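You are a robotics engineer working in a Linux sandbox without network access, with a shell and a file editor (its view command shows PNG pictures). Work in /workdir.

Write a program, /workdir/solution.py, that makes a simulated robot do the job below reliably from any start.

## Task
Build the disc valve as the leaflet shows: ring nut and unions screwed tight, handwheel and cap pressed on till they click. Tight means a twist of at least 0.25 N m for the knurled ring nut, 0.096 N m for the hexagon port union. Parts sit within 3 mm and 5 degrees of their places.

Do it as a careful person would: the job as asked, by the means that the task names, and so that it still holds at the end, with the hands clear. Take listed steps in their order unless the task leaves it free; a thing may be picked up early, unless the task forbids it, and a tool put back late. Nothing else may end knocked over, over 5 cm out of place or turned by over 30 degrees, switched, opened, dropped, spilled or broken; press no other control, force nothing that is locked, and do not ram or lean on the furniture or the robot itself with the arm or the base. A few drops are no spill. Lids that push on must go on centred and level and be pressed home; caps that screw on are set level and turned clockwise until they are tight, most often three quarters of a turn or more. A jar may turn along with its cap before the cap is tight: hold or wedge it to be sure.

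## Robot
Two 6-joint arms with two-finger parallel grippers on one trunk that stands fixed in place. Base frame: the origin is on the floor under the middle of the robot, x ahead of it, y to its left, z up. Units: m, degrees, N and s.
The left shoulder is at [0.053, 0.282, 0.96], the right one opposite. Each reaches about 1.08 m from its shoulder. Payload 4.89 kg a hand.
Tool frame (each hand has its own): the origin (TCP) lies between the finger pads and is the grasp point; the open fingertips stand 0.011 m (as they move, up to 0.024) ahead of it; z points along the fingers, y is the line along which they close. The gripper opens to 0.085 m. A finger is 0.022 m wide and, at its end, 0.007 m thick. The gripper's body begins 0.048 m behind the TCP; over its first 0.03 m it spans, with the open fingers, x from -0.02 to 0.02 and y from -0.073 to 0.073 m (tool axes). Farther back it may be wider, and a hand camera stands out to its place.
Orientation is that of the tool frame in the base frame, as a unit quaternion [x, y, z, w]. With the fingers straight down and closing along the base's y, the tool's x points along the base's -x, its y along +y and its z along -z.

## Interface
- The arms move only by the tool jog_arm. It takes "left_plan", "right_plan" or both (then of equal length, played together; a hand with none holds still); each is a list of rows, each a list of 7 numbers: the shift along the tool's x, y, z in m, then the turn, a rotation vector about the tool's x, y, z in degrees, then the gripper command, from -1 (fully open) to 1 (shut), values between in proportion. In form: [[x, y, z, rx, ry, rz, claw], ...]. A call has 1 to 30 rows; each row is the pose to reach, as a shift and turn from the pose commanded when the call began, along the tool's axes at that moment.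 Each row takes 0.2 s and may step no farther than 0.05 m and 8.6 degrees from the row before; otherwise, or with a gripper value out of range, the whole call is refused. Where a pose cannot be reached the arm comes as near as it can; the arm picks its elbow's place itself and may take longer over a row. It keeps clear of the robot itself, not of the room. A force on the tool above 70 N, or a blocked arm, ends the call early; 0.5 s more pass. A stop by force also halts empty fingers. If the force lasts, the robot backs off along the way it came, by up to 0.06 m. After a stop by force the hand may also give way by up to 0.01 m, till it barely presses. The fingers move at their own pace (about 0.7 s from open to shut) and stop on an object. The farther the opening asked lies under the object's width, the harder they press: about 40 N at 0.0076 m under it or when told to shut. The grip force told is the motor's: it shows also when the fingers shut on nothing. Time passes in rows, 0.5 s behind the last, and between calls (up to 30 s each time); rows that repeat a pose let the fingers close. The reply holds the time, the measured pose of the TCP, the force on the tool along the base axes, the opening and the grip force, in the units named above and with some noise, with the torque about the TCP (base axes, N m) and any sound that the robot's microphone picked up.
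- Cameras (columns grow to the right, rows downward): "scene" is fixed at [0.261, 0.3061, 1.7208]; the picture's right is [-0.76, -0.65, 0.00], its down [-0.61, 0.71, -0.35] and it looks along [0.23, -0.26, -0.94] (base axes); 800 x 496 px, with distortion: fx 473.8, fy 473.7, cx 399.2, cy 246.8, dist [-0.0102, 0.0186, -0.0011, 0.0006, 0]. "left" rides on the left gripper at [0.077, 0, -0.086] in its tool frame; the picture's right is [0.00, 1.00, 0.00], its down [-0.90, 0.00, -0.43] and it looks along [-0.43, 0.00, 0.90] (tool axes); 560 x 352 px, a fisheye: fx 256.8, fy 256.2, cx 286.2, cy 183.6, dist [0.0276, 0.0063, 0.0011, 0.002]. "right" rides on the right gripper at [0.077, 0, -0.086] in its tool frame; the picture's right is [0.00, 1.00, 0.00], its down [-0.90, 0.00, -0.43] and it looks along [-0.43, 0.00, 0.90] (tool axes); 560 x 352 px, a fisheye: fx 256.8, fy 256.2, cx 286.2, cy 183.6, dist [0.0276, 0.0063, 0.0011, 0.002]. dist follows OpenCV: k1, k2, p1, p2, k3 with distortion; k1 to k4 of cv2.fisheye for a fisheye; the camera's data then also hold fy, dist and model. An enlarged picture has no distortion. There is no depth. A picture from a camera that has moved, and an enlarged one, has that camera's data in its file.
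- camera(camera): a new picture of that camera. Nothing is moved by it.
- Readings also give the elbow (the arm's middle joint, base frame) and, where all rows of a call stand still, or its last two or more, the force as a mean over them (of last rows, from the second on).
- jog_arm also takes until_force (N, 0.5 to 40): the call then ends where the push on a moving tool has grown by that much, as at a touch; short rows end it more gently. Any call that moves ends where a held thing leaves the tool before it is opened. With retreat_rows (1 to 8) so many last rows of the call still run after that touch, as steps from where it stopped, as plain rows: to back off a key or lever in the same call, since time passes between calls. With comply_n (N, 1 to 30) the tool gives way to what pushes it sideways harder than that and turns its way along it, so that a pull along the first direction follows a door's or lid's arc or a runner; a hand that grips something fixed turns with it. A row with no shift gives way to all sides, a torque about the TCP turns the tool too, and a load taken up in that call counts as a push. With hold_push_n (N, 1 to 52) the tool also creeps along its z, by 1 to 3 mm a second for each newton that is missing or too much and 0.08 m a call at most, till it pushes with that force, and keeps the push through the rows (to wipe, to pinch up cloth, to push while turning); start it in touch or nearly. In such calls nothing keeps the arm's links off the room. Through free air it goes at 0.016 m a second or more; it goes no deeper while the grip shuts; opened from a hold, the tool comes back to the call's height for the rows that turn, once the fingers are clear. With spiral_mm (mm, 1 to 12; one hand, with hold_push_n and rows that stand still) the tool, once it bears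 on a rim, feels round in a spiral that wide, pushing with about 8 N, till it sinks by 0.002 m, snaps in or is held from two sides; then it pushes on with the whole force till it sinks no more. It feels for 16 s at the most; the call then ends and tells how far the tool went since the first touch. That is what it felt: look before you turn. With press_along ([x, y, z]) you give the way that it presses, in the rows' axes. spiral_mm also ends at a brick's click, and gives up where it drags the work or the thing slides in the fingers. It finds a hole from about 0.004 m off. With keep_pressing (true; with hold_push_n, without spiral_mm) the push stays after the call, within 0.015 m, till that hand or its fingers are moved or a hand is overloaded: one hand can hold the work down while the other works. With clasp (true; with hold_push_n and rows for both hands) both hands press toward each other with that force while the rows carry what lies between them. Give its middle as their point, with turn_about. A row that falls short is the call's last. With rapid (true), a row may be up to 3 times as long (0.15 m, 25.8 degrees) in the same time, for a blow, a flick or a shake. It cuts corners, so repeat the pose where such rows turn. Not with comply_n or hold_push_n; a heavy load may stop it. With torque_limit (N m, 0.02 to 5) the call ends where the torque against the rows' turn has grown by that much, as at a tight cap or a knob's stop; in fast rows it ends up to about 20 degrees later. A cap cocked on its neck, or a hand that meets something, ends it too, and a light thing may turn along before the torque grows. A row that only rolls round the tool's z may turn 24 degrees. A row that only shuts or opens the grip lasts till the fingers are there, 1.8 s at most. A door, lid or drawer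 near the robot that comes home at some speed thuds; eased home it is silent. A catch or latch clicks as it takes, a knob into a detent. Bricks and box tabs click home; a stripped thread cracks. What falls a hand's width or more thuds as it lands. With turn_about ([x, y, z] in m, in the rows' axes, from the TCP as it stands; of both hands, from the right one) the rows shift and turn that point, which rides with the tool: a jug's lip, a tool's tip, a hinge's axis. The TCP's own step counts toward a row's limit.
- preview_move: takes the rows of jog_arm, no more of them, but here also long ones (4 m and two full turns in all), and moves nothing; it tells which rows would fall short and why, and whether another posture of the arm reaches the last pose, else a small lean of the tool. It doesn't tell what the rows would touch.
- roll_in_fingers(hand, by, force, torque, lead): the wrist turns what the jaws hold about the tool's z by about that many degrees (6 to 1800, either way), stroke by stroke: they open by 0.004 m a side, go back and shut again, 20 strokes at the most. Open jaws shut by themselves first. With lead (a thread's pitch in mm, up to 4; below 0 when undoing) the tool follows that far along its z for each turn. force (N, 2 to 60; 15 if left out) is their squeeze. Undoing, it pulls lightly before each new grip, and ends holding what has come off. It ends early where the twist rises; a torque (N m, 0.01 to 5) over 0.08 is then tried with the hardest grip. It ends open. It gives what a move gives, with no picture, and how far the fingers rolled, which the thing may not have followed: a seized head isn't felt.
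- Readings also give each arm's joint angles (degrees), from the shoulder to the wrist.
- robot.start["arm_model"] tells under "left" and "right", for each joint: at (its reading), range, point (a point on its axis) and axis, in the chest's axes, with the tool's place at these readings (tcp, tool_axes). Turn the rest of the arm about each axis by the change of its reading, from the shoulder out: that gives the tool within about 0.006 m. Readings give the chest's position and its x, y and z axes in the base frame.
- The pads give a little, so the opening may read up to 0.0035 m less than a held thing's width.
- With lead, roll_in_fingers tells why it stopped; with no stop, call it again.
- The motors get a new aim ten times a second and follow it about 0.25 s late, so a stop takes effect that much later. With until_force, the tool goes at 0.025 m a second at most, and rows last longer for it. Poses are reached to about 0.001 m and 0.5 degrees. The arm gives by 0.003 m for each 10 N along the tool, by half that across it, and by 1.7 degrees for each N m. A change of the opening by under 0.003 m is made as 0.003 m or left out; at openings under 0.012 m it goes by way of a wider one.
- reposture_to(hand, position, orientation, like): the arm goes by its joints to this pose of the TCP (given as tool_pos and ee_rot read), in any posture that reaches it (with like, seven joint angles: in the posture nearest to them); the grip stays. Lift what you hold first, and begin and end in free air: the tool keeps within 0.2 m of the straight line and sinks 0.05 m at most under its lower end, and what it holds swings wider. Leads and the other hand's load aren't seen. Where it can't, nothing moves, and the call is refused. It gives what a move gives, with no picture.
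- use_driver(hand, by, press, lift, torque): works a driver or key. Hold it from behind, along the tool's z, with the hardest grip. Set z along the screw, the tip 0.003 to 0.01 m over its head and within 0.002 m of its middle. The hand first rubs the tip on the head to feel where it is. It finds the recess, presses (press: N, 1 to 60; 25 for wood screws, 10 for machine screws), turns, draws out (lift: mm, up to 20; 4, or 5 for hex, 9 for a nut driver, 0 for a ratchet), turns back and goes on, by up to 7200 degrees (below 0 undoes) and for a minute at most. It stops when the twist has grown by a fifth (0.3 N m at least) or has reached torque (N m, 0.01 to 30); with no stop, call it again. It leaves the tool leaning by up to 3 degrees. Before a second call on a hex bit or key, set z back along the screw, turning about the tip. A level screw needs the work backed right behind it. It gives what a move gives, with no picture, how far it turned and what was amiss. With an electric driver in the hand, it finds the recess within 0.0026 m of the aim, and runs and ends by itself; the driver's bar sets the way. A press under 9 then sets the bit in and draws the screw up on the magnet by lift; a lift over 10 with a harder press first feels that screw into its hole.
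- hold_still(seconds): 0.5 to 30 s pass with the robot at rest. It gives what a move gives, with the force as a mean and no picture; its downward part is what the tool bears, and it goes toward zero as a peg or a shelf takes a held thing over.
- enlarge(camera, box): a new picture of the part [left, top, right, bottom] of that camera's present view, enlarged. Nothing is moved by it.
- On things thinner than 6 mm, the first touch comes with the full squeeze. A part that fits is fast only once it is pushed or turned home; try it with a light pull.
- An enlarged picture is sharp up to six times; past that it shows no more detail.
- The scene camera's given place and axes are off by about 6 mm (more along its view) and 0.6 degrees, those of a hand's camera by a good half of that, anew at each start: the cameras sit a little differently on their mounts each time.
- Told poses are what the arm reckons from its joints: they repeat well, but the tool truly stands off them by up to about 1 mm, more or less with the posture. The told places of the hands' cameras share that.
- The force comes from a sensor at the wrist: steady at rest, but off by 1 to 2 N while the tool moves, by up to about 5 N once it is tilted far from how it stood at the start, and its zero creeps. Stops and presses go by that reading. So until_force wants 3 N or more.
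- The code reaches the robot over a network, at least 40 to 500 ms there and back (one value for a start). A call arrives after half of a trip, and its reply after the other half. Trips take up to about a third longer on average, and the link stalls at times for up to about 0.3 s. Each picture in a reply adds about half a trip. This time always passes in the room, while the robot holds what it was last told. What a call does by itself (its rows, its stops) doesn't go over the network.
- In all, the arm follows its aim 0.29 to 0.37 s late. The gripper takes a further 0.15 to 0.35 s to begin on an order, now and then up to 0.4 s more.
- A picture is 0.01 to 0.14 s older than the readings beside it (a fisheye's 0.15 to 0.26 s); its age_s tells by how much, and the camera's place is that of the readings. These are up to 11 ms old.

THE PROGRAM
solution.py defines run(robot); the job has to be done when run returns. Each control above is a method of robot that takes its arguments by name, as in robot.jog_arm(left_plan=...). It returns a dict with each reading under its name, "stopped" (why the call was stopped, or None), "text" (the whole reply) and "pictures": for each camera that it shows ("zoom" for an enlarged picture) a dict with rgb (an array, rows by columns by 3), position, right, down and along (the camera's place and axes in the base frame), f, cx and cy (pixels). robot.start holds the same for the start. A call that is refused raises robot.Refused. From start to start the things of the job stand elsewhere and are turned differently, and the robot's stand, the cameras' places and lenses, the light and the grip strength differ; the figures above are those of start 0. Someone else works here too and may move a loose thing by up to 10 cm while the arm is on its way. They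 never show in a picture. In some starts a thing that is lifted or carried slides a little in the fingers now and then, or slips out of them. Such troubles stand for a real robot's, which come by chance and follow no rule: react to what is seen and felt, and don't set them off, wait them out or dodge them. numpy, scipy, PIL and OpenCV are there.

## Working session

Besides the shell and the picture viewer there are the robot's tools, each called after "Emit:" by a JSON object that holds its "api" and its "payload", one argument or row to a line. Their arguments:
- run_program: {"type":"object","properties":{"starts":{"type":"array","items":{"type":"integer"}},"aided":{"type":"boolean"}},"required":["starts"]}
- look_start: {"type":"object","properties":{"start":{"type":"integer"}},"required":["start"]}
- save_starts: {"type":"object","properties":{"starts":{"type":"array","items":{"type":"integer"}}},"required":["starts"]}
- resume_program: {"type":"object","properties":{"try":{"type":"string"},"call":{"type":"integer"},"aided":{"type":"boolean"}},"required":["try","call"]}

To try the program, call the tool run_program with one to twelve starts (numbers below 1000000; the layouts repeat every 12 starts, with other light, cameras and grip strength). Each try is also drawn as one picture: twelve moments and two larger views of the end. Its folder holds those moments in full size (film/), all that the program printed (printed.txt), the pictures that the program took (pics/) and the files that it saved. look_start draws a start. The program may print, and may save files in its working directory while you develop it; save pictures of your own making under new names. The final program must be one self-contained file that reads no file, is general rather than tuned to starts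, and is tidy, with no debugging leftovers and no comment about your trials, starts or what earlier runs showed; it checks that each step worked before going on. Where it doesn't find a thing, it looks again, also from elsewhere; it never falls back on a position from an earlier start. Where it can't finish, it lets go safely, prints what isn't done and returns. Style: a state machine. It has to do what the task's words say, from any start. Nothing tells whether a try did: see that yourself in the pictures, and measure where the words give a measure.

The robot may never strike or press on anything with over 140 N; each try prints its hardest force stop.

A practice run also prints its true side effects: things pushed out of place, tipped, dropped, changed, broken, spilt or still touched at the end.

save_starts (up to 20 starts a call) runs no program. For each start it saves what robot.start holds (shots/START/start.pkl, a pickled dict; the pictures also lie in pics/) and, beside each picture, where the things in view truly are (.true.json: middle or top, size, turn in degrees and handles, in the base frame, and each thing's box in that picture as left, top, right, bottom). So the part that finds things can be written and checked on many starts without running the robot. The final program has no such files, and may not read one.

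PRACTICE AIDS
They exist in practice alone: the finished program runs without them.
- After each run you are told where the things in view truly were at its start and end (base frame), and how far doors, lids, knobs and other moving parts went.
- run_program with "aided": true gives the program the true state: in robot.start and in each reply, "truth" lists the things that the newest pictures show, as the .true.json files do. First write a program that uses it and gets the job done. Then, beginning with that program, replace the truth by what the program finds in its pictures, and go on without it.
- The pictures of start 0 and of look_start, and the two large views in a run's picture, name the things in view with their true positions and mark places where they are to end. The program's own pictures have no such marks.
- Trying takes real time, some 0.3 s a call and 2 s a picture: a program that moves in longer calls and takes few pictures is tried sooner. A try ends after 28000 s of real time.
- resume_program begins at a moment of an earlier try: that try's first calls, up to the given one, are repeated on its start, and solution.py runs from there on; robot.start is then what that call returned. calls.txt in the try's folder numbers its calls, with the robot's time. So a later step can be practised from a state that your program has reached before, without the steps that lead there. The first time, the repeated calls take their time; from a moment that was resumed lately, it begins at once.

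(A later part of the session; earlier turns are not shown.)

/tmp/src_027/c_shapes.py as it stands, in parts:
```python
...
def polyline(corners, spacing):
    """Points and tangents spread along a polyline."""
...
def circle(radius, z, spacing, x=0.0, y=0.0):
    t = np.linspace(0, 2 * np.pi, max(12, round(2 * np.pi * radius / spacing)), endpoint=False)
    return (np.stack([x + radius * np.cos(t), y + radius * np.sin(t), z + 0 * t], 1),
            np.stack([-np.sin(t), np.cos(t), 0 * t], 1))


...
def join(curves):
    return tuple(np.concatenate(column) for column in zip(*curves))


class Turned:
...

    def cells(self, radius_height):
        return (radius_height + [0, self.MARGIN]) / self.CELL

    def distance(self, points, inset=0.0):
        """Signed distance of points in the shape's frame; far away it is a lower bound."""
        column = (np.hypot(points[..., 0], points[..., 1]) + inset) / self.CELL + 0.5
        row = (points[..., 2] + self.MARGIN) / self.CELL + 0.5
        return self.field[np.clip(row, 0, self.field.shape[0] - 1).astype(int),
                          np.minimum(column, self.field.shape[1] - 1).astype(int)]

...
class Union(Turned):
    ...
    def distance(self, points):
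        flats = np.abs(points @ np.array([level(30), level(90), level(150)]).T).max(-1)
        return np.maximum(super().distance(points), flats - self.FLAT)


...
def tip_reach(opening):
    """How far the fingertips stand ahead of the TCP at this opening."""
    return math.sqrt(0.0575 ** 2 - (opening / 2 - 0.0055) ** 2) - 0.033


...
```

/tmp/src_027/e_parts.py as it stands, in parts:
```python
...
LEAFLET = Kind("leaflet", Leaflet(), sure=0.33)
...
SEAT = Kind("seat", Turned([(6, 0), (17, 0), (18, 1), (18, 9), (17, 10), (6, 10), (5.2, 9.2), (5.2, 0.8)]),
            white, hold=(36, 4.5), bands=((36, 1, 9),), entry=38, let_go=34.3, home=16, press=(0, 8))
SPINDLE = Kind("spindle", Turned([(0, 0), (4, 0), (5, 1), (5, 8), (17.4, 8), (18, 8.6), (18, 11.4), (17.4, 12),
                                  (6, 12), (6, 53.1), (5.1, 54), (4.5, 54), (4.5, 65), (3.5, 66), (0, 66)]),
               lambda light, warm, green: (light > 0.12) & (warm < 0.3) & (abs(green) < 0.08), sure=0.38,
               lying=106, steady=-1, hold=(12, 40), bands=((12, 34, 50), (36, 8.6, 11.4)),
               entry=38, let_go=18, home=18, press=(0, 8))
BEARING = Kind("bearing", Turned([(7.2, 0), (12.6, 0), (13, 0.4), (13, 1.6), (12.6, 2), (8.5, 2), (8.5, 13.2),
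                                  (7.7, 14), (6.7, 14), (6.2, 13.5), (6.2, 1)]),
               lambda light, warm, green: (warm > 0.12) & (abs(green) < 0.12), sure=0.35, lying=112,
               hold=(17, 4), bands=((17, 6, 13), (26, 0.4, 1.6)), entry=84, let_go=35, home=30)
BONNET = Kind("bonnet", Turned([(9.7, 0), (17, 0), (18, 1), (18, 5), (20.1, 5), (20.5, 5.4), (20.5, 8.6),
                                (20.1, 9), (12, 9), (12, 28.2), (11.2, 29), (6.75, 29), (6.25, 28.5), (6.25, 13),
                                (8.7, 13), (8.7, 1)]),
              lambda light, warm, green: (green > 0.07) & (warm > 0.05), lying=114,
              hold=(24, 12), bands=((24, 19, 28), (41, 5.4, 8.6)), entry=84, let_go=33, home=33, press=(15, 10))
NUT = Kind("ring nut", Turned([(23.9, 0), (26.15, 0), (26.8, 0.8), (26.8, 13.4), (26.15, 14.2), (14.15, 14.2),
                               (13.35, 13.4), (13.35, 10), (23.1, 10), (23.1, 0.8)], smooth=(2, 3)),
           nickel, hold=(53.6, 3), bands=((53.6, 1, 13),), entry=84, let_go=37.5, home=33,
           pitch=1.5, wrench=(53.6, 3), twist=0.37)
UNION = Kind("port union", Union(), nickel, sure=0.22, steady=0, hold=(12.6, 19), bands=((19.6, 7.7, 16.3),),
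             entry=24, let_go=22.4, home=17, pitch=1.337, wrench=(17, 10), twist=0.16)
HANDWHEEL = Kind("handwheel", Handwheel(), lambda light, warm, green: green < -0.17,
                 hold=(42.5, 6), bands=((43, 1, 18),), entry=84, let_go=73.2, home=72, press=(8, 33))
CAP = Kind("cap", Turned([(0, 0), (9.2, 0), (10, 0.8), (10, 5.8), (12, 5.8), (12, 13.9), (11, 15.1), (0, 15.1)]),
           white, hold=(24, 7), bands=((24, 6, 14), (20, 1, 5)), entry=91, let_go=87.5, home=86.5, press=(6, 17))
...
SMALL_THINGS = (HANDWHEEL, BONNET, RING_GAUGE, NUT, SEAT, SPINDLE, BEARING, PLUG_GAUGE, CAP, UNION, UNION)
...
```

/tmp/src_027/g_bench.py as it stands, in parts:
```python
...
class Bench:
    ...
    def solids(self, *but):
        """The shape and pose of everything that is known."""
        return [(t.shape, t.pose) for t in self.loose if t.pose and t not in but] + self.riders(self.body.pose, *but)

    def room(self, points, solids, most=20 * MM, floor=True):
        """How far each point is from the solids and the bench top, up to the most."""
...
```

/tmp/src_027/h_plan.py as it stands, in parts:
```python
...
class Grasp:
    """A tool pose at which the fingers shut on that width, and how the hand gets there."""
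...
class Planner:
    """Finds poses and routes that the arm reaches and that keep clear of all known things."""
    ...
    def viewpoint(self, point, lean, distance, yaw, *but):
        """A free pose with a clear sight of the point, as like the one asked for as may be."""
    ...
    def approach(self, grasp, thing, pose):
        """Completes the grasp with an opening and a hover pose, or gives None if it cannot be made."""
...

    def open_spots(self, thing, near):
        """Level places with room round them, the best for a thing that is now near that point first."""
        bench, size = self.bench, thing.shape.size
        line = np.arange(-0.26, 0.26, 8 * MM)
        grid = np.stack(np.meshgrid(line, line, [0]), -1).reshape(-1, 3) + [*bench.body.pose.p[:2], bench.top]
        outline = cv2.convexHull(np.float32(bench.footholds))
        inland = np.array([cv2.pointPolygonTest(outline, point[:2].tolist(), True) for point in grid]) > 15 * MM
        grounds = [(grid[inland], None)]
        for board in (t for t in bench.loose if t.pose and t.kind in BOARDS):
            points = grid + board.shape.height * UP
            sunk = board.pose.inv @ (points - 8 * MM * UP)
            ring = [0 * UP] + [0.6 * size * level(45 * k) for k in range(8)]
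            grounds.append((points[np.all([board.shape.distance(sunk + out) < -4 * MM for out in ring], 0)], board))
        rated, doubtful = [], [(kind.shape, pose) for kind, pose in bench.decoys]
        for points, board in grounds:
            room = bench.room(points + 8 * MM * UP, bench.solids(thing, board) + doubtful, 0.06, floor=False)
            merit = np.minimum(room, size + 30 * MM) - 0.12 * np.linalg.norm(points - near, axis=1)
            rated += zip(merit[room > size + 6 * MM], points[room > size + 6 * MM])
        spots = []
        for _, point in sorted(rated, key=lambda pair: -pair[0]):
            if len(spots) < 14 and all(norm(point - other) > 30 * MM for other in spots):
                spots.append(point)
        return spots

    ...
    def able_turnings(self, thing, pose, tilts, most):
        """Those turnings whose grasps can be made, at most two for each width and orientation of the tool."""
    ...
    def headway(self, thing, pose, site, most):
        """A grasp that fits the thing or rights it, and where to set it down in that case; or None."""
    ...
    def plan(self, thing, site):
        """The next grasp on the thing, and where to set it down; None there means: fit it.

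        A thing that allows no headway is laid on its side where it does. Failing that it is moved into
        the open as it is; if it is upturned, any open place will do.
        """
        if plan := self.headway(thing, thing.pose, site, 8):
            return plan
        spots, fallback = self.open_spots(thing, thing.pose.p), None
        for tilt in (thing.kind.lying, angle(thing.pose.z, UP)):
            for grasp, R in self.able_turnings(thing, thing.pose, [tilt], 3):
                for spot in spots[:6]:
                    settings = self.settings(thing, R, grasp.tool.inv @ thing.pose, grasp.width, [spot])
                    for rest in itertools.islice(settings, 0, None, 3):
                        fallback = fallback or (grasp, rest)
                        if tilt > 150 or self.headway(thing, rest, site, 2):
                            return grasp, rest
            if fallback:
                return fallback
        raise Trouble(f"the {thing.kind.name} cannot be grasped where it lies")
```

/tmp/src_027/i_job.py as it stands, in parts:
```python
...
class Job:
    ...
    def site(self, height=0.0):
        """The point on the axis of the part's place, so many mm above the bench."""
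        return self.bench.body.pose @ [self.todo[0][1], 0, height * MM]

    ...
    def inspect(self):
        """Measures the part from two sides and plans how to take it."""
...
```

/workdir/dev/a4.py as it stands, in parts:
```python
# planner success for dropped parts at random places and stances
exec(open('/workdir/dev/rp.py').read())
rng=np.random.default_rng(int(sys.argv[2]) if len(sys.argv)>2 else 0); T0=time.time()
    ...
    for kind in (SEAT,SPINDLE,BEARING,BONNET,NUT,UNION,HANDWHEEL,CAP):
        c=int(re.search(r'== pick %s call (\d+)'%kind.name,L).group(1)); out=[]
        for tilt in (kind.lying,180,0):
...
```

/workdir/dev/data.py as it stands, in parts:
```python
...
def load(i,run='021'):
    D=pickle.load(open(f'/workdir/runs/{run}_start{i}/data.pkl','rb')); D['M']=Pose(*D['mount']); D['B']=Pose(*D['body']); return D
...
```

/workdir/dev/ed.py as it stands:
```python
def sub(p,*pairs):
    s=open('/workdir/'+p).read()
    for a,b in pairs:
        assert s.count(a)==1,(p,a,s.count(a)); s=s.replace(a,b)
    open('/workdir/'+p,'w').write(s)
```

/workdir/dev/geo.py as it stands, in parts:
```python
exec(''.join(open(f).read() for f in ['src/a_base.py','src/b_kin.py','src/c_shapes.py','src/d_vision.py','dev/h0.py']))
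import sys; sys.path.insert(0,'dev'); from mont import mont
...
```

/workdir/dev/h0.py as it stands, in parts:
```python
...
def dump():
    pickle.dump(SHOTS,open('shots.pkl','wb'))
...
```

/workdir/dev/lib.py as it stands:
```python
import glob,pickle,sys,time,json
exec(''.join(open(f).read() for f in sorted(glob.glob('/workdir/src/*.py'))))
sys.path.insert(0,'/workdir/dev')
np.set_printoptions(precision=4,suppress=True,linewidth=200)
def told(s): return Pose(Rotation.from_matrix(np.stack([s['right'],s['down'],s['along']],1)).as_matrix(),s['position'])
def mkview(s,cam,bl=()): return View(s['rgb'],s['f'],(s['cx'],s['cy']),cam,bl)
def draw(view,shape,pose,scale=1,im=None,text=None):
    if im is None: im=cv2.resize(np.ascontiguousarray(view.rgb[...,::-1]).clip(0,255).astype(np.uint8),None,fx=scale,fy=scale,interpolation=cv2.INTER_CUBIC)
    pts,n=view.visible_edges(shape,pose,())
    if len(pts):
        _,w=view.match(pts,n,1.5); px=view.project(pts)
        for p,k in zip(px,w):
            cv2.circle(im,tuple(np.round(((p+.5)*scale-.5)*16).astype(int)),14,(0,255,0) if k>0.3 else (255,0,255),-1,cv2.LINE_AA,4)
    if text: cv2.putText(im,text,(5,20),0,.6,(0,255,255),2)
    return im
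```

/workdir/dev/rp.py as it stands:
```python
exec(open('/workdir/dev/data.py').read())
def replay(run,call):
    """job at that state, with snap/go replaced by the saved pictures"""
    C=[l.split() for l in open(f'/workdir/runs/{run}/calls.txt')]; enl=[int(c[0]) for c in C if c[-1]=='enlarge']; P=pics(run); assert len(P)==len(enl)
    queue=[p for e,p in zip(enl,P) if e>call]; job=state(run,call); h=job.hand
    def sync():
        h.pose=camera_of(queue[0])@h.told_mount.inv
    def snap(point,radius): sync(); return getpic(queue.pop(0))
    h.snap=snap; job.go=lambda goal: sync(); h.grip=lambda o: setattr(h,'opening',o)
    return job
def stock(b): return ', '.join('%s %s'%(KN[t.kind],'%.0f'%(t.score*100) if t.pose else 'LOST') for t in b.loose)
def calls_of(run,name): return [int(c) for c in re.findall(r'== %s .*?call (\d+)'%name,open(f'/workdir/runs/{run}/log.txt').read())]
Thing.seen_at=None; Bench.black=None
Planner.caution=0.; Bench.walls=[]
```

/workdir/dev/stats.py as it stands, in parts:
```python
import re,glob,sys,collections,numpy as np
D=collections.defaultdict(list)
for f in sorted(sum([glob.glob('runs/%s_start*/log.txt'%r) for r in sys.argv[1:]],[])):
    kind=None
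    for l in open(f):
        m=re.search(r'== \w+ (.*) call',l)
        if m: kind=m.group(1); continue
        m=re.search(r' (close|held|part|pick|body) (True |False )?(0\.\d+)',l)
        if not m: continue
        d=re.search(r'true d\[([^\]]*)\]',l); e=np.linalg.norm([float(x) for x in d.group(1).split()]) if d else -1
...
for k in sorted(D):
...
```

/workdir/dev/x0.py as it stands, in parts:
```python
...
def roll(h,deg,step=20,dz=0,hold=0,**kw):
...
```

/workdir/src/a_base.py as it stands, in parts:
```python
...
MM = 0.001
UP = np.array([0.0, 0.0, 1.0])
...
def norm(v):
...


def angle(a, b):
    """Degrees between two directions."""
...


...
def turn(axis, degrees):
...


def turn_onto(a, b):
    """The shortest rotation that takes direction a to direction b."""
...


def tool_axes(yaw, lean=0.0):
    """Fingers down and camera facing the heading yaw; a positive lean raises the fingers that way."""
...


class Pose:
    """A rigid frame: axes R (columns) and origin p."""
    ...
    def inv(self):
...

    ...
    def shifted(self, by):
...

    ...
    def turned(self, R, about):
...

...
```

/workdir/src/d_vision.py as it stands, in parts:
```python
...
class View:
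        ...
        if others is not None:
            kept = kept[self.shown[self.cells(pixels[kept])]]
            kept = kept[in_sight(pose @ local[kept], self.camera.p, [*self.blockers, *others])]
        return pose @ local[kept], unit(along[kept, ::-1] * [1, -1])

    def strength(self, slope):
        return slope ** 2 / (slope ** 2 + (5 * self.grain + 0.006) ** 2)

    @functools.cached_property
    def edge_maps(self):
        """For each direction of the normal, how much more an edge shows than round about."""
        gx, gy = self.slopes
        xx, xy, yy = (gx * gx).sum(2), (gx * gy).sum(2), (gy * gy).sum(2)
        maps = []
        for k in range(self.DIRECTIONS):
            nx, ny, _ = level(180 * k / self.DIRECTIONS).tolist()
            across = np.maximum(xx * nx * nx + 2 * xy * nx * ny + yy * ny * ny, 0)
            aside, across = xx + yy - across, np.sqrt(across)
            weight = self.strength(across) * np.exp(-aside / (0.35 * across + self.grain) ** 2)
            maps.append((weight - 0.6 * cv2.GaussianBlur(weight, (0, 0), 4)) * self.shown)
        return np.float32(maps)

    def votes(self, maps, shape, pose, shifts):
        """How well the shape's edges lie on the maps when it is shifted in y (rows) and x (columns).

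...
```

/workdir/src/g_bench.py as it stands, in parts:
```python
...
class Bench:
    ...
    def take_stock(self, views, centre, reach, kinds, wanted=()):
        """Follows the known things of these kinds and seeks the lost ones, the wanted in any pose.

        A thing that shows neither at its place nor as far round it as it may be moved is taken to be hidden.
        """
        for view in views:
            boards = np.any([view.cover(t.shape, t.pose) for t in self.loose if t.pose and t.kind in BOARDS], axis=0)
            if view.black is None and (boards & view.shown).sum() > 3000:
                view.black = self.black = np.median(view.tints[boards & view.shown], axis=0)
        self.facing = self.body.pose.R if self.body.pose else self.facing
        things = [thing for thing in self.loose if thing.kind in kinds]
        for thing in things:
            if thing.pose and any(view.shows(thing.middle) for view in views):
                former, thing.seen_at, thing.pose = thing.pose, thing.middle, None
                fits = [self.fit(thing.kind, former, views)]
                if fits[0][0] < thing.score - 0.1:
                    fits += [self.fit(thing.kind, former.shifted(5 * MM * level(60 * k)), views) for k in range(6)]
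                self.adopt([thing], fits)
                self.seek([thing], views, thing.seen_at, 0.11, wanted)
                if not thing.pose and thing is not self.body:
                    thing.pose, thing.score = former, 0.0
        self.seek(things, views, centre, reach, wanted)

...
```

```bash
cd /workdir && cat dev/data.py; python3 -c "import numpy,scipy,sys;print(numpy.__version__,scipy.__version__,sys.version)"; grep -l "left the tool" runs/02[3-7]_start*/log.txt; cat runs/027_start4[0-57]/printed.txt runs/027_start50/printed.txt | sort | uniq -c | sort -rn | head; python3 dev/stats.py 027
```

```text
exec(open('/workdir/dev/lib.py').read())
def load(i,run='021'):
    D=pickle.load(open(f'/workdir/runs/{run}_start{i}/data.pkl','rb')); D['M']=Pose(*D['mount']); D['B']=Pose(*D['body']); return D
def mosaic(D,S,target,reach=.3,px=.0006,M=None):
    tool=Pose(*S[0]['tool']); tool=Pose(camera_R(S[0])@D['told'][0].T,tool.p)
    v=overhead(S,tool@(M or D['M']),target,reach,px); v.blockers.append((gripper(S[0]['opening']),tool)); return v
def camera_R(s): return told(s).R
KD=dict(leaflet=LEAFLET,body=BODY,case=CASE,big=LARGE_BOARD,small=SMALL_BOARD,wheel=HANDWHEEL,bonnet=BONNET,ring=RING_GAUGE,nut=NUT,seat=SEAT,spindle=SPINDLE,bearing=BEARING,plug=PLUG_GAUGE,union=UNION,cap=CAP)
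SH={n:k.shape for n,k in KD.items()}; KN={k:n for n,k in KD.items()}
NAME=dict(seat='white valve seat',spindle='slotted valve spindle',bearing='bronze thrust bearing',bonnet='brass valve bonnet',nut='knurled ring nut',wheel='red valve handwheel',cap='white handwheel cap',union='hexagon port union',body='blue valve body',leaflet='disc valve leaflet',case='wooden gauge case',big='black kit board',small='black kit board',ring='steel ring gauge',plug='steel plug gauge')
def truths(D,n):
    T=D['T'][NAME[n]]
    if n in('big','small'): T=[t for t in T if (t['size'][0]>.18)==(n=='big')]
    return T
def miss(D,n,P):
    best=None
    for t in truths(D,n):
        c=np.array(t['centre']); m=P@SH[n].middle
        if n=='leaflet': m=P@[0,.0965,.1325]
        if n=='body': m=P@[0,0,.019]
        e=(norm(m-c)*1000,angle(P.z,UP)-t['tilt'])
        if best is None or e[0]<best[0]: best=e
    return best
def pics(run):
    import os
    out=[]
    for f in sorted(glob.glob(f'/workdir/runs/{run}/pics/*_zoom.json')):
        d=json.load(open(f)); d['file']=f[:-5]+'.png'; out.append(d)
    return out
def getpic(d): return dict(d,rgb=cv2.imread(d['file'])[...,::-1])
def state(run,call):
    src=open('/workdir/dev/hook.py').read(); g=dict(globals()); g['_KINDS']={k.name:k for k in FIXTURES+SMALL_THINGS+(Kind('wall',WALL),)}
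    exec(src[src.index('def _dec('):src.index('def _err(')],g)
    n,root,memo,_=pickle.load(open(f'/workdir/runs/{run}/st_{call:04d}.pkl','rb')); return g['_dec'](root,memo,{},None)
2.3.5 1.16.1 3.13.15 (main, Aug  5 2026, 12:25:43) [GCC 15.3.0]
runs/023_start8/log.txt
runs/023_start9/log.txt
runs/024_start22/log.txt
runs/024_start23/log.txt
runs/026_start15/log.txt
runs/027_start46/log.txt
runs/027_start48/log.txt
      8 The valve is built.
      1 clock 964.3 calls 497 real 2416 rss 365
      1 clock 956.5 calls 504 real 2620 rss 371
      1 clock 896.7 calls 490 real 2459 rss 365
      1 clock 894.0 calls 478 real 2313 rss 371
      1 clock 1110.4 calls 491 real 2866 rss 491
      1 clock 1083.0 calls 487 real 2624 rss 372
      1 clock 1018.5 calls 482 real 2562 rss 372
      1 clock 1015.1 calls 463 real 2656 rss 370
('body', '', '') 279 low [0.49, 0.49, 0.52, 0.52] med 0.74  
('close', 'bearing', '') 9 low [0.55, 0.61, 0.64, 0.64] med 0.65  
('close', 'bearing', 'lying') 18 low [0.58, 0.58, 0.59, 0.59] med 0.6  
('close', 'bonnet', '') 8 low [0.6, 0.66, 0.66, 0.71] med 0.715  
('close', 'cap', '') 10 low [0.68, 0.7, 0.73, 0.73] med 0.74  
('close', 'handwheel', '') 8 low [0.69, 0.7, 0.71, 0.74] med 0.74  
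('close', 'port union', '') 16 low [0.52, 0.54, 0.56, 0.58] med 0.63  
('close', 'port union', 'lying') 25 low [0.42, 0.43, 0.46, 0.47] med 0.49  
('close', 'ring nut', '') 8 low [0.59, 0.62, 0.68, 0.76] med 0.76  
('close', 'seat', '') 11 low [0.28, 0.66, 0.69, 0.7] med 0.73  
('close', 'seat', 'lying') 13 low [0.6, 0.61, 0.62, 0.63] med 0.64 BAD [(0.19, 303, '027/48:f017'), (0.13, 323, '027/48:f020'), (0.12, 345, '027/48:f023'), (0.17, 244, '027/48:f025')]
('close', 'spindle', '') 9 low [0.55, 0.57, 0.58, 0.58] med 0.59  
('held', 'bearing', '') 8 low [0.6, 0.61, 0.61, 0.61] med 0.61  
('held', 'bonnet', '') 8 low [0.71, 0.74, 0.76, 0.76] med 0.765  
('held', 'cap', '') 8 low [0.48, 0.51, 0.56, 0.57] med 0.575  
('held', 'handwheel', '') 8 low [0.66, 0.67, 0.67, 0.69] med 0.7  
('held', 'port union', '') 41 low [0.52, 0.53, 0.53, 0.55] med 0.65  
('held', 'ring nut', '') 8 low [0.65, 0.66, 0.68, 0.69] med 0.695  
('held', 'seat', '') 11 low [0.68, 0.68, 0.68, 0.69] med 0.71  
('held', 'spindle', '') 10 low [0.48, 0.48, 0.48, 0.53] med 0.535  
('part', 'bearing', '') 8 low [0.74, 0.76, 0.76, 0.78] med 0.79  
('part', 'bonnet', '') 8 low [0.73, 0.74, 0.77, 0.79] med 0.79  
('part', 'cap', '') 16 low [0.69, 0.71, 0.72, 0.78] med 0.855  
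('part', 'handwheel', '') 16 low [0.8, 0.81, 0.83, 0.83] med 0.845  
('part', 'port union', '') 96 low [0.6, 0.63, 0.64, 0.64] med 0.71  
('part', 'ring nut', '') 40 low [0.62, 0.68, 0.7, 0.7] med 0.75  
('part', 'seat', '') 10 low [0.25, 0.6, 0.74, 0.76] med 0.765 BAD [(0.21, 14, '027/48:f012')]
('part', 'spindle', '') 9 low [0.56, 0.58, 0.61, 0.62] med 0.63  
('pick', 'bearing', '') 9 low [0.65, 0.67, 0.68, 0.7] med 0.71  
('pick', 'bonnet', '') 8 low [0.74, 0.75, 0.76, 0.76] med 0.77  
('pick', 'cap', '') 9 low [0.09, 0.69, 0.73, 0.73] med 0.76  
('pick', 'handwheel', '') 8 low [0.68, 0.8, 0.81, 0.81] med 0.815  
('pick', 'port union', '') 41 low [0.43, 0.45, 0.47, 0.5] med 0.59  
('pick', 'ring nut', '') 8 low [0.72, 0.78, 0.79, 0.82] med 0.82  
('pick', 'seat', '') 11 low [0.71, 0.74, 0.74, 0.75] med 0.77  
('pick', 'spindle', '') 9 low [0.6, 0.62, 0.64, 0.67] med 0.68  
```

```bash
cd /workdir && for f in $(grep -l "left the tool" runs/02[3-7]_start*/log.txt); do echo "## $f"; grep -B1 -A16 "left the tool" $f | grep -v "    f0\|== survey\|== recover\|short" | cut -c1-170 | head -16; done
```

```text
## runs/023_start8/log.txt
 516.0 == set_down port union call 227 real 918 rss 346
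 518.1    ! jog_arm stopped in row 6 (right hand): the held thing left the tool; the commanded pose is now the measured one
 518.1 TROUBLE the port union has left the fingers
 533.9     stock eaflet 59, e body 76, e case 89,  board 78,  board 58, dwheel 61,  gauge 42,  gauge 37, cap 61,  union 44,  union 44
 533.9 == inspect port union call 241 real 957 rss 361
 546.8     close 0.55 f055 moved [ 0.4  0.3 -1.6] tilt 90 foot -0.7  true d[ 0.1 -0.  -0. ] tilt 90
 546.8     plan w27+14 lean 0 rest tilt 90
 546.8 == pick port union call 245 real 981 rss 361
 555.4     pick 0.51 [ 0.   0.2 -0.2] f056
 559.7     feel False [ 0.  -0.1 -0.6] F [-1.2 -0.9  1. ]
 561.4 == set_down port union call 250 real 1007 rss 361
 565.5     held True 0.63 f057 [-1.1 -0.2  1.1] 0.9 deg w 26.9  true d[ 1.5 -0.3 -2. ] tilt 89
 571.1     feel False [-0.7 -0.1  0.7] F [-1.6 -0.7  0. ]
 574.9 == inspect port union call 256 real 1047 rss 361
--
 845.4 == place port union call 373 real 1715 rss 361
## runs/023_start9/log.txt
 109.0 == place spindle call 55 real 179 rss 353
 110.3    ! jog_arm stopped in row 5 (left hand): the held thing left the tool; the commanded pose is now the measured one
 110.3 TROUBLE the spindle has left the fingers
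 121.6     stock eaflet 60, e body 71, e case 83,  board 71,  board 50, dwheel 54, bonnet 66,  gauge 45, ng nut 59, earing 60,  gauge 36, cap 66,  union 35,  union 34, pi
 121.6 == inspect spindle call 69 real 203 rss 353
 131.0     close 0.57 f017 moved [0.8 0.6 1. ] tilt 0 foot 7.6  true d[ 0.1 -1.2 -0.1] tilt 0
 131.0     plan w12+14 lean 0 fit
 131.0 == pick spindle call 73 real 212 rss 353
 134.4     pick 0.63 [-0.2 -0.1  0.1] f018
 137.9     feel False [-0.1 -0.3 -0.4] F [0.2 0.  0.1]
 139.4 == place spindle call 78 real 220 rss 353
 142.8     held True 0.56 f019 [ 0.4 -0.3 -0.6] 0.4 deg w 12.0  true d[-0.  -0.8  0.7] tilt 1
 142.8     body True 0.73 f020 [0.3 0.6 0.2] 44.8  true d[-0.1 -1.2  0.4] tilt 0
 149.3     feel False [ 0.2 -0.1  2.2] F [-1.3  0.3  4.9]
--
 690.7 == place port union call 363 real 1373 rss 353
## runs/024_start22/log.txt
 113.7 == place spindle call 56 real 205 rss 347
 115.2    ! jog_arm stopped in row 5 (left hand): the held thing left the tool; the commanded pose is now the measured one
 115.2 TROUBLE the spindle has left the fingers
 127.1     stock eaflet 55, e body 75, e case 87,  board 72,  board 55, dwheel 72, bonnet 61,  gauge 54, ng nut 69, earing 53,  gauge 39, cap 63,  union 34,  union 23, pi
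 127.1 == inspect spindle call 70 real 235 rss 347
 138.2     close 0.61 f017 moved [-0.2  0.6  2.9] tilt 0 foot 8.4  true d[-0.  -0.3  0.6] tilt 0
 138.2     plan w12+14 lean 0 fit
 138.2 == pick spindle call 74 real 245 rss 347
 141.6     pick 0.66 [ 0.2 -0.   0.1] f018
 144.9     feel False [-0.3 -0.5 -0.3] F [0.  0.  0.4]
 146.4 == place spindle call 79 real 253 rss 347
 150.2     held True 0.62 f019 [ 0.3 -0.6 -0.4] 0.3 deg w 11.9  true d[-0.2 -0.5  1.4] tilt 0
 150.2     body True 0.76 f020 [0.3 0.1 0.3] 45.1  true d[ 0.3 -0.4  0.2] tilt 0
 155.3     feel False [0.1 0.2 2.7] F [-1.3  1.1  6.9]
--
 208.1 == place bonnet call 117 real 335 rss 347
## runs/024_start23/log.txt
 173.5 == place bonnet call 99 real 296 rss 352
 174.9    ! jog_arm stopped in row 5 (left hand): the held thing left the tool; the commanded pose is now the measured one
 174.9 TROUBLE the bonnet has left the fingers
 186.6     stock eaflet 62, e body 74, e case 82,  board 72,  board 50, dwheel 62,  gauge 47, ng nut 82,  gauge 39, cap 65,  union 47,  union 46, bonnet 54
 186.6 == inspect bonnet call 113 real 323 rss 352
 196.1     close 0.67 f031 moved [-0.2 -0.6 -0.4] tilt 0 foot 16.2  true d[-0.7 -0.4 -0.6] tilt 0
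 196.1     plan w24+14 lean 0 fit
 196.1 == pick bonnet call 117 real 333 rss 352
 199.4     pick 0.72 [-0.1  0.2  0.2] f032
 202.9     feel False [-0.5 -0.4 -0.2] F [0.3 0.1 0.1]
 204.2 == place bonnet call 122 real 343 rss 352
 208.5     held True 0.69 f033 [ 0.1 -0.6 -0. ] 0.1 deg w 24.0  true d[-0.7 -0.3  0.3] tilt 0
 208.5     body True 0.68 f034 [0.2 0.1 0.2] 54.1  true d[-0.7 -0.2 -0.3] tilt 0
 215.6    ! jog_arm stopped in row 19 (left hand): the force on the tool changed by as much as was asked; the commanded pose now l
## runs/026_start15/log.txt
 112.8 == place spindle call 55 real 217 rss 350
 116.0    ! jog_arm stopped in row 12 (right hand): the held thing left the tool; the commanded pose is now the measured one
 116.0 TROUBLE the spindle has left the fingers
 129.2     stock eaflet 61, e body 70, e case 88,  board 72,  board 56, dwheel 56, bonnet 61,  gauge 41, ng nut 65, earing 55,  gauge 45, cap 57,  union 41,  union 35, pi
 157.2     stock eaflet 68, e body 69, e case 91,  board 72,  board 47, dwheel 59, bonnet 63,  gauge 48, ng nut 84, earing 55,  gauge 43, cap 63,  union 44,  union 30, pi
 187.3     stock eaflet 69, e body 69, e case 90,  board 77,  board 46, dwheel 57, bonnet 67,  gauge 48, ng nut 76, earing 56,  gauge LOST, cap 58,  union 35,  union 25, 
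 227.8     stock eaflet 56, e body 68, e case 87,  board 65,  board 60, dwheel 46, bonnet 50,  gauge 45, ng nut 80, earing 61,  gauge 40, cap 68,  union 31,  union 49, pi
 227.8 == inspect spindle call 100 real 427 rss 436
--
 785.4 == set_down port union call 373 real 1419 rss 441
 787.0    ! jog_arm stopped in row 6 (right hand): the held thing left the tool; the commanded pose is now the measured one
 787.0 TROUBLE the port union has left the fingers
 800.5     stock eaflet 59, e body 75, e case 89,  board 76,  board 57, dwheel 56,  gauge 47,  gauge 39, cap 45,  union 42
 800.5 == inspect port union call 387 real 1447 rss 441
 812.5     close 0.52 f078 moved [-0.8 -0.2 -0.9] tilt 90 foot -0.5  true d[-0.1  0.1 -0. ] tilt 90
 812.5     plan w27+14 lean 0 rest tilt 90
## runs/027_start46/log.txt
 176.7 == place bearing call 87 real 453 rss 377
 180.3    ! jog_arm stopped in row 15 (left hand): the held thing left the tool; the commanded pose is now the measured one heard: thud
 180.3 TROUBLE the bearing has left the fingers
 194.0     stock eaflet 61, e body 75, e case 84,  board 72,  board 49, dwheel 60, bonnet 53,  gauge 49, ng nut 84,  gauge 41, cap 63,  union 41,  union 38, earing 36
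 194.0 == inspect bearing call 101 real 510 rss 508
 208.0     close 0.61 f027 moved [ 0.4  0.3 -1.6] tilt 112 foot -0.3  true d[0.6 0.  0. ] tilt 112
 208.0 TROUBLE the bearing cannot be grasped where it lies
 238.2     stock eaflet 61, e body 74, e case 83,  board 72,  board 49, dwheel 60, bonnet 54,  gauge 50, ng nut 82,  gauge 37, cap 66,  union 41,  union 35, earing 0
 238.2 == inspect bearing call 117 real 605 rss 511
 249.7     close 0.61 f029 moved [-0.   0.   0.1] tilt 112 foot -0.2  true d[0.6 0.1 0.1] tilt 112
 249.7 TROUBLE the bearing cannot be grasped where it lies
## runs/027_start48/log.txt
  89.3 == place seat call 36 real 182 rss 372
  93.0    ! jog_arm stopped in row 15 (left hand): the held thing left the tool; the commanded pose is now the measured one
  93.0 TROUBLE the seat has left the fingers
 109.1     stock eaflet 66, e body 77, e case 87,  board 79,  board 64, dwheel 67, bonnet 56,  gauge 52, ng nut 78, pindle 56, earing 70,  gauge 48, cap 62,  union 46,  u
 109.1 == check seat call 50 real 238 rss 468
 117.3     body True 0.73 f011 [0.2 0.1 0.1] 46.0  true d[-0.1 -0.1 -0.5] tilt 0
 117.3     part False 0.21 f012 [-0.   0.1 15.6] tilt 0.1 spin -0  true d[ -1.1  -0.1 -13.9] tilt 96
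 117.3     part False 0.25 f013 [ 0.3  0.  31.6] tilt 0.0 spin -0  true d[-0.8  0.1  2.2] tilt 96
 117.3 == inspect seat call 54 real 260 rss 468
 125.8     close 0.28 f014 moved [ 0.8  1.3 -2.5] tilt 23 foot 25.6  true d[-0.3  1.2  2.3] tilt 96
 125.8 TROUBLE the seat is not where it was
 142.8     stock eaflet 62, e body 67, e case 76,  board 78,  board 77, dwheel 67, bonnet 59,  gauge 48, ng nut 78, pindle 55, earing 65,  gauge 47, cap 67,  union 48,  u
```

```bash
cd /workdir && cat > /tmp/e.py <<'E'
exec(open('/workdir/dev/ed.py').read())
sub('src/c_shapes.py',('''    def cells(self, radius_height):''','''    @functools.cached_property
    def surface(self):
        """Points all over the solid, closely spaced."""
        closed = np.column_stack([np.vstack([self.section, self.section[:1]]), np.zeros(len(self.section) + 1)])
        rings = np.vstack([polyline(closed, 1.2 * MM)[0][:, :2], self.section])
        points = join(circle(r, z, 1.2 * MM) for r, z in rings)[0]
        return points[self.distance(points) < 0.4 * MM]

    def cells(self, radius_height):'''))
E
python3 /tmp/e.py; cat dev/lib.py | head -20
cat > dev/sim.py <<'E'
# quasi-static resting poses of parts let fall near the valve (geometry only)
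exec(open('/workdir/dev/rp.py').read())
rng=np.random.default_rng(int(sys.argv[2])); OUT=[]
def settle(b,t,pose,mu):
    S=t.shape.surface; S=np.vstack([S[rng.choice(len(S),500,replace=False)],t.shape.skin]); S=S[t.shape.distance(S)<.0004]; com=t.shape.surface.mean(0)
    sol=[(s,p) for s,p in b.solids(t) if norm(p@s.middle-pose.p*[1,1,0]-[0,0,b.top])<s.size+.07 and s is not LEAFLET.shape]
    gap=lambda P:b.room(P@S,sol,.01).min()
    def drop(P,n):
        for _ in range(n):
            g=gap(P)
            if g<.00012: break
            P=P.shifted(-g*UP)
        return P
    pose=drop(pose,40); idle=0
    for it in range(1500):
        c=pose@com; k=rng.choice([.3,1,2]); d=rng.normal(0,.0005*k,3)*[1,1,0]; Q=pose.turned(Rotation.from_rotvec(rng.normal(0,.03*k,3)).as_matrix(),c).shifted(d)
        if gap(Q)<-.0001: idle+=1
        else:
            Q=drop(Q,3)
            if (Q@com)[2]<c[2]-mu*norm(d)-2e-6: pose=Q; idle=0
            else: idle+=1
        if idle>160: break
    return pose
for run in sys.argv[1].split(','):
    run='027_start'+run; L=open(f'/workdir/runs/{run}/log.txt').read()
    for kind in (SEAT,SPINDLE,BEARING,BONNET,NUT,UNION,HANDWHEEL,CAP):
        c=int(re.search(r'== pick %s call (\d+)'%kind.name,L).group(1)); job=replay(run,c); b=job.bench; t=job.part; src=t.middle; o=[]
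        for k in range(int(sys.argv[3])):
            p=job.site()+(src-job.site())*rng.choice([0,0,rng.random(),rng.random()])+rng.normal(0,1,3)*rng.choice([.006,.02,.035]); 
            R=Rotation.random(random_state=rng).as_matrix(); P=Pose(R,p-R@t.shape.middle); P=P.shifted((b.top+.14-p[2])*UP)
            P=settle(b,t,P,rng.choice([.02,.1,.25])); OUT.append((run,c,kind.name,P.R,P.p))
            m=b.body.pose.inv@(P@t.shape.middle); o.append('%.0f@(%.0f,%.0f,%.0f)'%(angle(P.z,UP),m[0]*1e3,m[1]*1e3,((P@t.shape.skin)[:,2].min()-b.top)*1e3))
        print(run[-2:],KN[kind],*o,flush=True)
        pickle.dump(OUT,open('/workdir/dev/falls%s.pkl'%sys.argv[2],'wb'))
E
export OMP_NUM_THREADS=1 OPENBLAS_NUM_THREADS=1; (timeout 560 python3 dev/sim.py 40,41,42,43 1 6 > /tmp/a.txt 2>&1 & timeout 560 python3 dev/sim.py 44,45,47,50 2 6 > /tmp/b.txt 2>&1; wait); head -16 /tmp/a.txt; wc -l /tmp/a.txt /tmp/b.txt
```

```text
import glob,pickle,sys,time,json
exec(''.join(open(f).read() for f in sorted(glob.glob('/workdir/src/*.py'))))
sys.path.insert(0,'/workdir/dev')
np.set_printoptions(precision=4,suppress=True,linewidth=200)
def told(s): return Pose(Rotation.from_matrix(np.stack([s['right'],s['down'],s['along']],1)).as_matrix(),s['position'])
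def mkview(s,cam,bl=()): return View(s['rgb'],s['f'],(s['cx'],s['cy']),cam,bl)
def draw(view,shape,pose,scale=1,im=None,text=None):
    if im is None: im=cv2.resize(np.ascontiguousarray(view.rgb[...,::-1]).clip(0,255).astype(np.uint8),None,fx=scale,fy=scale,interpolation=cv2.INTER_CUBIC)
    pts,n=view.visible_edges(shape,pose,())
    if len(pts):
        _,w=view.match(pts,n,1.5); px=view.project(pts)
        for p,k in zip(px,w):
            cv2.circle(im,tuple(np.round(((p+.5)*scale-.5)*16).astype(int)),14,(0,255,0) if k>0.3 else (255,0,255),-1,cv2.LINE_AA,4)
    if text: cv2.putText(im,text,(5,20),0,.6,(0,255,255),2)
    return im
40 seat 126@(1,1,22) 0@(87,-172,0) 50@(-27,-40,0) 27@(35,-11,24) 118@(2,-41,15) 17@(-2,-146,16)
40 spindle 105@(-43,-79,16) 86@(-18,-15,24) 106@(4,12,31) 80@(-3,-10,19) 92@(-1,2,26) 72@(31,-21,6)
40 bearing 164@(-11,-36,6) 67@(60,37,0) 102@(5,18,34) 153@(-18,8,38) 6@(54,79,14) 0@(93,143,0)
40 bonnet 113@(5,-123,16) 26@(4,-41,10) 0@(-35,-121,16) 179@(-35,-146,16) 0@(11,46,0) 33@(29,-35,14)
40 nut 118@(13,-29,10) 157@(40,-11,24) 180@(-141,110,0) 125@(9,-32,13) 159@(41,4,24) 26@(0,3,37)
40 union 28@(-51,-3,20) 91@(-47,112,16) 176@(-99,76,16) 49@(-88,65,0) 90@(-43,-4,24) 90@(-44,-4,24)
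40 wheel 0@(-53,-61,16) 13@(-2,1,78) 8@(-29,-47,13) 5@(-12,50,0) 157@(-51,-46,7) 180@(28,-48,16)
40 cap 55@(1,-0,85) 91@(-6,42,0) 1@(-100,113,16) 89@(-136,143,0) 94@(-11,0,91) 69@(-60,45,0)
41 seat 180@(63,-66,16) 84@(-0,1,21) 4@(-1,8,37) 149@(-4,-43,0) 132@(23,-38,0) 15@(-14,4,34)
41 spindle 3@(33,-94,25) 117@(-0,-36,0) 129@(22,-32,0) 104@(4,43,0) 92@(-2,-9,26) 39@(-17,-79,32)
41 bearing 37@(3,-2,70) 1@(48,-42,0) 0@(94,7,0) 176@(-5,-20,38) 80@(20,-4,38) 113@(33,13,24)
41 bonnet 0@(-12,49,0) 180@(-0,48,0) 114@(53,-78,16) 39@(-27,-21,24) 113@(53,-129,16) 169@(0,-45,9)
41 nut 89@(95,-110,16) 90@(118,-74,16) 153@(58,-52,3) 155@(44,-33,9) 143@(75,-26,0) 121@(-9,-37,0)
41 union 91@(-38,48,-0) 91@(-43,-9,24) 90@(-34,42,-0) 109@(-23,89,16) 109@(-76,15,0) 179@(-60,15,24)
41 wheel 120@(15,-43,7) 88@(4,-40,-1) 90@(29,-73,16) 48@(-34,21,23) 90@(-14,-71,16) 90@(7,-120,16)
41 cap 179@(49,-38,0) 92@(-70,32,0) 54@(35,39,0) 70@(45,51,0) 45@(-5,12,91) 71@(-13,-10,91)
  32 /tmp/a.txt
  32 /tmp/b.txt
  64 total
```

```bash
cd /workdir && cat > /tmp/e.py <<'E'
exec(open('/workdir/dev/ed.py').read())
sub('src/h_plan.py',('''    def open_spots(self, thing, near):''','''    def clutches(self, thing, pose):
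        """Grasps on whatever the fingers can get at of the thing, those with the squarest bearing first."""
        cell, middle, others = 1.5 * MM, pose @ thing.shape.middle, self.bench.solids(thing)
        points, half, found = pose @ thing.shape.surface - middle, math.ceil(thing.shape.size / cell) + 5, []
        corners = np.array([[x, y, z] for x in (-11, 0, 11) for y, z in ((2.5, 0), (10, 0), (17, -6.5), (17, -25))])

        def under_pads(heights, inset):
            """The greatest of the heights that a pad covers, for each place of its tip, sparing so many cells."""
            widened = ndimage.maximum_filter1d(heights, 15 - 2 * inset, axis=-2)
            return np.maximum.accumulate(np.roll(widened, inset, -1), -1)

        for yaw, lean, cant in itertools.product(range(0, 360, 15), (0, 22, -22, 45, -45), (0, 20, -20, 40, -40)):
            R = tool_axes(yaw, lean) @ turn([1, 0, 0], cant)
            x, y, z = (points @ R).T
            sides = np.full((2, 2 * half + 1, 2 * half + 1), -1.0)
            for side, heights in zip(sides, (y, -y)):
                np.maximum.at(side, tuple(np.round([x / cell, z / cell]).astype(int) + half), heights)
            front, back = under_pads(sides, 0)
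            opposed = ndimage.maximum_filter(sides, (1, 3, 3)).sum(0)
            misfits = np.array([front + back - under_pads(opposed, inset) for inset in (3, 4, 5)])
            columns, rows = np.nonzero((front + back > 1.5 * MM) & (misfits[0] < 4 * MM))
            widths = (front + back)[columns, rows]
            tips = np.column_stack([(columns - half) * cell, (front - back)[columns, rows] / 2, (rows - half) * cell])
            finger = corners * MM + widths[:, None, None] * [0, 0.5, 0]
            fingers = (tips[:, None] + np.hstack([finger, finger * [1, -1, 1]])) @ R.T + middle
            room = self.bench.room(fingers, others, 3 * MM).min(1)
            merit = (room - np.clip(misfits[:, columns, rows], 0, 5 * MM).mean(0) - 0.05 * np.abs(tips[:, 0])
                     - 0.03 * MM * (abs(lean) + 2 * abs(cant)))
            for k in [k for k in np.argsort(-merit) if room[k] > 0.8 * MM][:2]:
                tool = Pose(R, middle + R @ (tips[k] - tip_reach(widths[k]) * UP))
                found.append((merit[k], Grasp(tool, widths[k])))
        grasps = (self.approach(grasp, thing, pose) for _, grasp in sorted(found, key=lambda pair: -pair[0]))
        return filter(None, grasps)

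    def open_spots(self, thing, near):'''),
('''        A thing that allows no headway is laid on its side where it does. Failing that it is moved into
        the open as it is; if it is upturned, any open place will do.
        """''','''        A thing that allows no headway is laid on its side where it does. Failing that it is moved into
        the open, about as it lies.
        """'''),
('''        for tilt in (thing.kind.lying, angle(thing.pose.z, UP)):
            for grasp, R in self.able_turnings(thing, thing.pose, [tilt], 3):
                for spot in spots[:6]:
                    settings = self.settings(thing, R, grasp.tool.inv @ thing.pose, grasp.width, [spot])
                    for rest in itertools.islice(settings, 0, None, 3):
                        fallback = fallback or (grasp, rest)
                        if tilt > 150 or self.headway(thing, rest, site, 2):
                            return grasp, rest
            if fallback:
                return fallback
        raise''','''        for grasp, R in self.able_turnings(thing, pose, [thing.kind.lying], 3):
            for spot in spots[:6]:
                settings = self.settings(thing, R, grasp.tool.inv @ pose, grasp.width, [spot])
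                for rest in itertools.islice(settings, 0, None, 3):
                    fallback = fallback or (grasp, rest)
                    if self.headway(thing, rest, site, 2):
                        return grasp, rest
        if fallback:
            return fallback
        tilt = min((0, thing.kind.lying, 180), key=lambda tilt: abs(tilt - angle(pose.z, UP)))
        settled = turn_onto(pose.z, turn(np.cross(UP, pose.z), tilt) @ UP) @ pose.R
        for grasp in itertools.islice(self.clutches(thing, pose), 12):
            for R in (settled, pose.R):
                for rest in self.settings(thing, R, grasp.tool.inv @ pose, grasp.width, spots[:8]):
                    return grasp, rest
        raise'''),
('''        if plan := self.headway(thing, thing.pose, site, 8):
            return plan
        spots, fallback = self.open_spots(thing, thing.pose.p), None''','''        pose = thing.pose
        if plan := self.headway(thing, pose, site, 8):
            return plan
        spots, fallback = self.open_spots(thing, pose.p), None'''))
E
python3 /tmp/e.py
cat > dev/a5.py <<'E'
# planner on the resting poses of dev/falls*.pkl
exec(open('/workdir/dev/rp.py').read())
KI={k.name:k for k in SMALL_THINGS}; used=[0]; _c=Planner.clutches
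def c(s,*a): used[0]=1; return _c(s,*a)
Planner.clutches=c
F=pickle.load(open('/workdir/dev/falls%s.pkl'%sys.argv[1],'rb')) if sys.argv[1] in '12' else None
if F is None:
    F=[]
    for run,call in (('027_start46',101),('027_start48',149)):
        job=replay(run,call); job.planner.plan=lambda *a:(None,None); job.inspect(); F.append((run,call,job.part.kind.name,job.part.pose.R,job.part.pose.p))
sel=[int(x) for x in sys.argv[2].split(',')] if len(sys.argv)>2 and sys.argv[2]!='all' else range(len(F))
for i in sel:
    run,call,name,R,p=F[i]; job=replay(run,call); b=job.bench; t=job.part; P=job.planner; t.pose=Pose(R,p); kind=t.kind; t0=time.time(); steps=[]
    m=b.body.pose.inv@t.middle; tag='%d %s %.0f@(%.0f,%.0f,%.0f)'%(i,KN[kind],angle(t.pose.z,UP),m[0]*1e3,m[1]*1e3,((t.pose@t.shape.skin)[:,2].min()-b.top)*1e3)
    for k in range(5):
        job.hand.pose=job.hand.viewpoint(t.middle,job.hand.yaw,8,.19); used[0]=0
        try: g,rest=P.plan(t,job.site())
        except Trouble: steps.append('FAIL'); break
        if rest is None: steps.append('fit'); break
        steps.append(('C(w%.0f+%.0f,l%.0f,a%.0f)'%(g.width*1e3,(g.opening-g.width)*1e3,angle(g.tool.z,-UP),angle(g.tool.R[:,1],t.pose.z)) if used[0] else '')+'%.0f'%angle(rest.z,UP))
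        a=angle(rest.z,UP); tilt=min((0,kind.lying,180) if kind is not SPINDLE else (106,),key=lambda x:abs(x-a)); tilt=0 if kind is SEAT and tilt==180 else tilt
        low=(rest@t.shape.skin)[:,2].min(); rest=rest.turned(turn_onto(rest.z,turn(np.cross(UP,rest.z),tilt)@UP),rest@t.shape.middle)
        t.pose=rest.shifted((low-(rest@t.shape.skin)[:,2].min())*UP)
    print(tag,'>'.join(steps),'%.0fs'%(time.time()-t0),flush=True)
E
export OMP_NUM_THREADS=1 OPENBLAS_NUM_THREADS=1; timeout 500 python3 dev/a5.py x
```

```text
0 bearing 112@(17,36,-0) C(w25+14,l0,a130)112>24>fit 13s
1 seat 84@(1,-0,17) C(w12+14,l0,a171)90>24>fit 12s
```

```bash
cd /workdir && export OMP_NUM_THREADS=1 OPENBLAS_NUM_THREADS=1; (python3 dev/a5.py 1 > /tmp/a.txt 2>&1 & python3 dev/a5.py 2 > /tmp/b.txt 2>&1; wait); wc -l /tmp/a.txt /tmp/b.txt; grep -v "fit [0-9]*s$" /tmp/a.txt; echo; grep -v "fit [0-9]*s$" /tmp/b.txt
```

```text
Still running in the background as job /tmp/bash_jobs.1000/a9586d7a917a (pid 7841).
```

```bash
wc -l /tmp/a.txt /tmp/b.txt; cat /tmp/a.txt | head -60
```

```text
  189 /tmp/a.txt
  189 /tmp/b.txt
  378 total
0 seat 126@(1,1,22) C(w36+14,l0,a92)90>24>fit 8s
1 seat 0@(87,-172,0) C(w36+7,l22,a90)0>fit 14s
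2 seat 50@(-27,-40,0) 12>fit 3s
3 seat 27@(35,-11,24) fit 0s
4 seat 118@(2,-41,15) 90>24>fit 2s
5 seat 17@(-2,-146,16) fit 0s
6 spindle 105@(-43,-79,16) fit 1s
7 spindle 86@(-18,-15,24) fit 3s
8 spindle 106@(4,12,31) fit 1s
9 spindle 80@(-3,-10,19) 106>fit 10s
10 spindle 92@(-1,2,26) fit 2s
11 spindle 72@(31,-21,6) 106>fit 8s
12 bearing 164@(-11,-36,6) 112>24>fit 13s
13 bearing 67@(60,37,0) 12>fit 1s
14 bearing 102@(5,18,34) 112>24>fit 8s
15 bearing 153@(-18,8,38) C(w25+14,l0,a115)153>112>24>fit 15s
16 bearing 6@(54,79,14) fit 0s
17 bearing 0@(93,143,0) fit 0s
18 bonnet 113@(5,-123,16) 12>fit 0s
19 bonnet 26@(4,-41,10) 0>fit 1s
20 bonnet 0@(-35,-121,16) fit 0s
21 bonnet 179@(-35,-146,16) 114>12>fit 3s
22 bonnet 0@(11,46,0) fit 0s
23 bonnet 33@(29,-35,14) fit 0s
24 nut 118@(13,-29,10) 24>fit 0s
25 nut 157@(40,-11,24) 90>24>fit 1s
26 nut 180@(-141,110,0) 90>24>fit 2s
27 nut 125@(9,-32,13) 24>fit 0s
28 nut 159@(41,4,24) 90>24>fit 1s
29 nut 26@(0,3,37) fit 0s
30 union 28@(-51,-3,20) fit 0s
31 union 91@(-47,112,16) 0>fit 1s
32 union 176@(-99,76,16) 90>0>fit 2s
33 union 49@(-88,65,0) C(w13+14,l0,a91)49>0>fit 7s
34 union 90@(-43,-4,24) 90>0>fit 2s
35 union 90@(-44,-4,24) 90>0>fit 2s
36 wheel 0@(-53,-61,16) fit 0s
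37 wheel 13@(-2,1,78) fit 0s
38 wheel 8@(-29,-47,13) fit 0s
39 wheel 5@(-12,50,0) fit 0s
40 wheel 157@(-51,-46,7) 90>12>fit 1s
41 wheel 180@(28,-48,16) 90>12>fit 3s
42 cap 55@(1,-0,85) 0>fit 1s
43 cap 91@(-6,42,0) 90>24>fit 5s
44 cap 1@(-100,113,16) fit 0s
45 cap 89@(-136,143,0) 12>fit 0s
46 cap 94@(-11,0,91) 12>fit 1s
47 cap 69@(-60,45,0) 0>fit 1s
48 seat 180@(63,-66,16) 90>24>fit 9s
49 seat 84@(-0,1,21) C(w11+14,l0,a6)90>24>fit 13s
50 seat 4@(-1,8,37) fit 0s
51 seat 149@(-4,-43,0) 90>24>fit 1s
52 seat 132@(23,-38,0) 90>24>fit 5s
53 seat 15@(-14,4,34) fit 0s
54 spindle 3@(33,-94,25) fit 0s
55 spindle 117@(-0,-36,0) C(w5+14,l20,a173)106>fit 16s
56 spindle 129@(22,-32,0) C(w24+14,l0,a128)106>fit 16s
57 spindle 104@(4,43,0) C(w6+14,l0,a15)106>fit 16s
58 spindle 92@(-2,-9,26) fit 7s
59 spindle 39@(-17,-79,32) fit 0s
```

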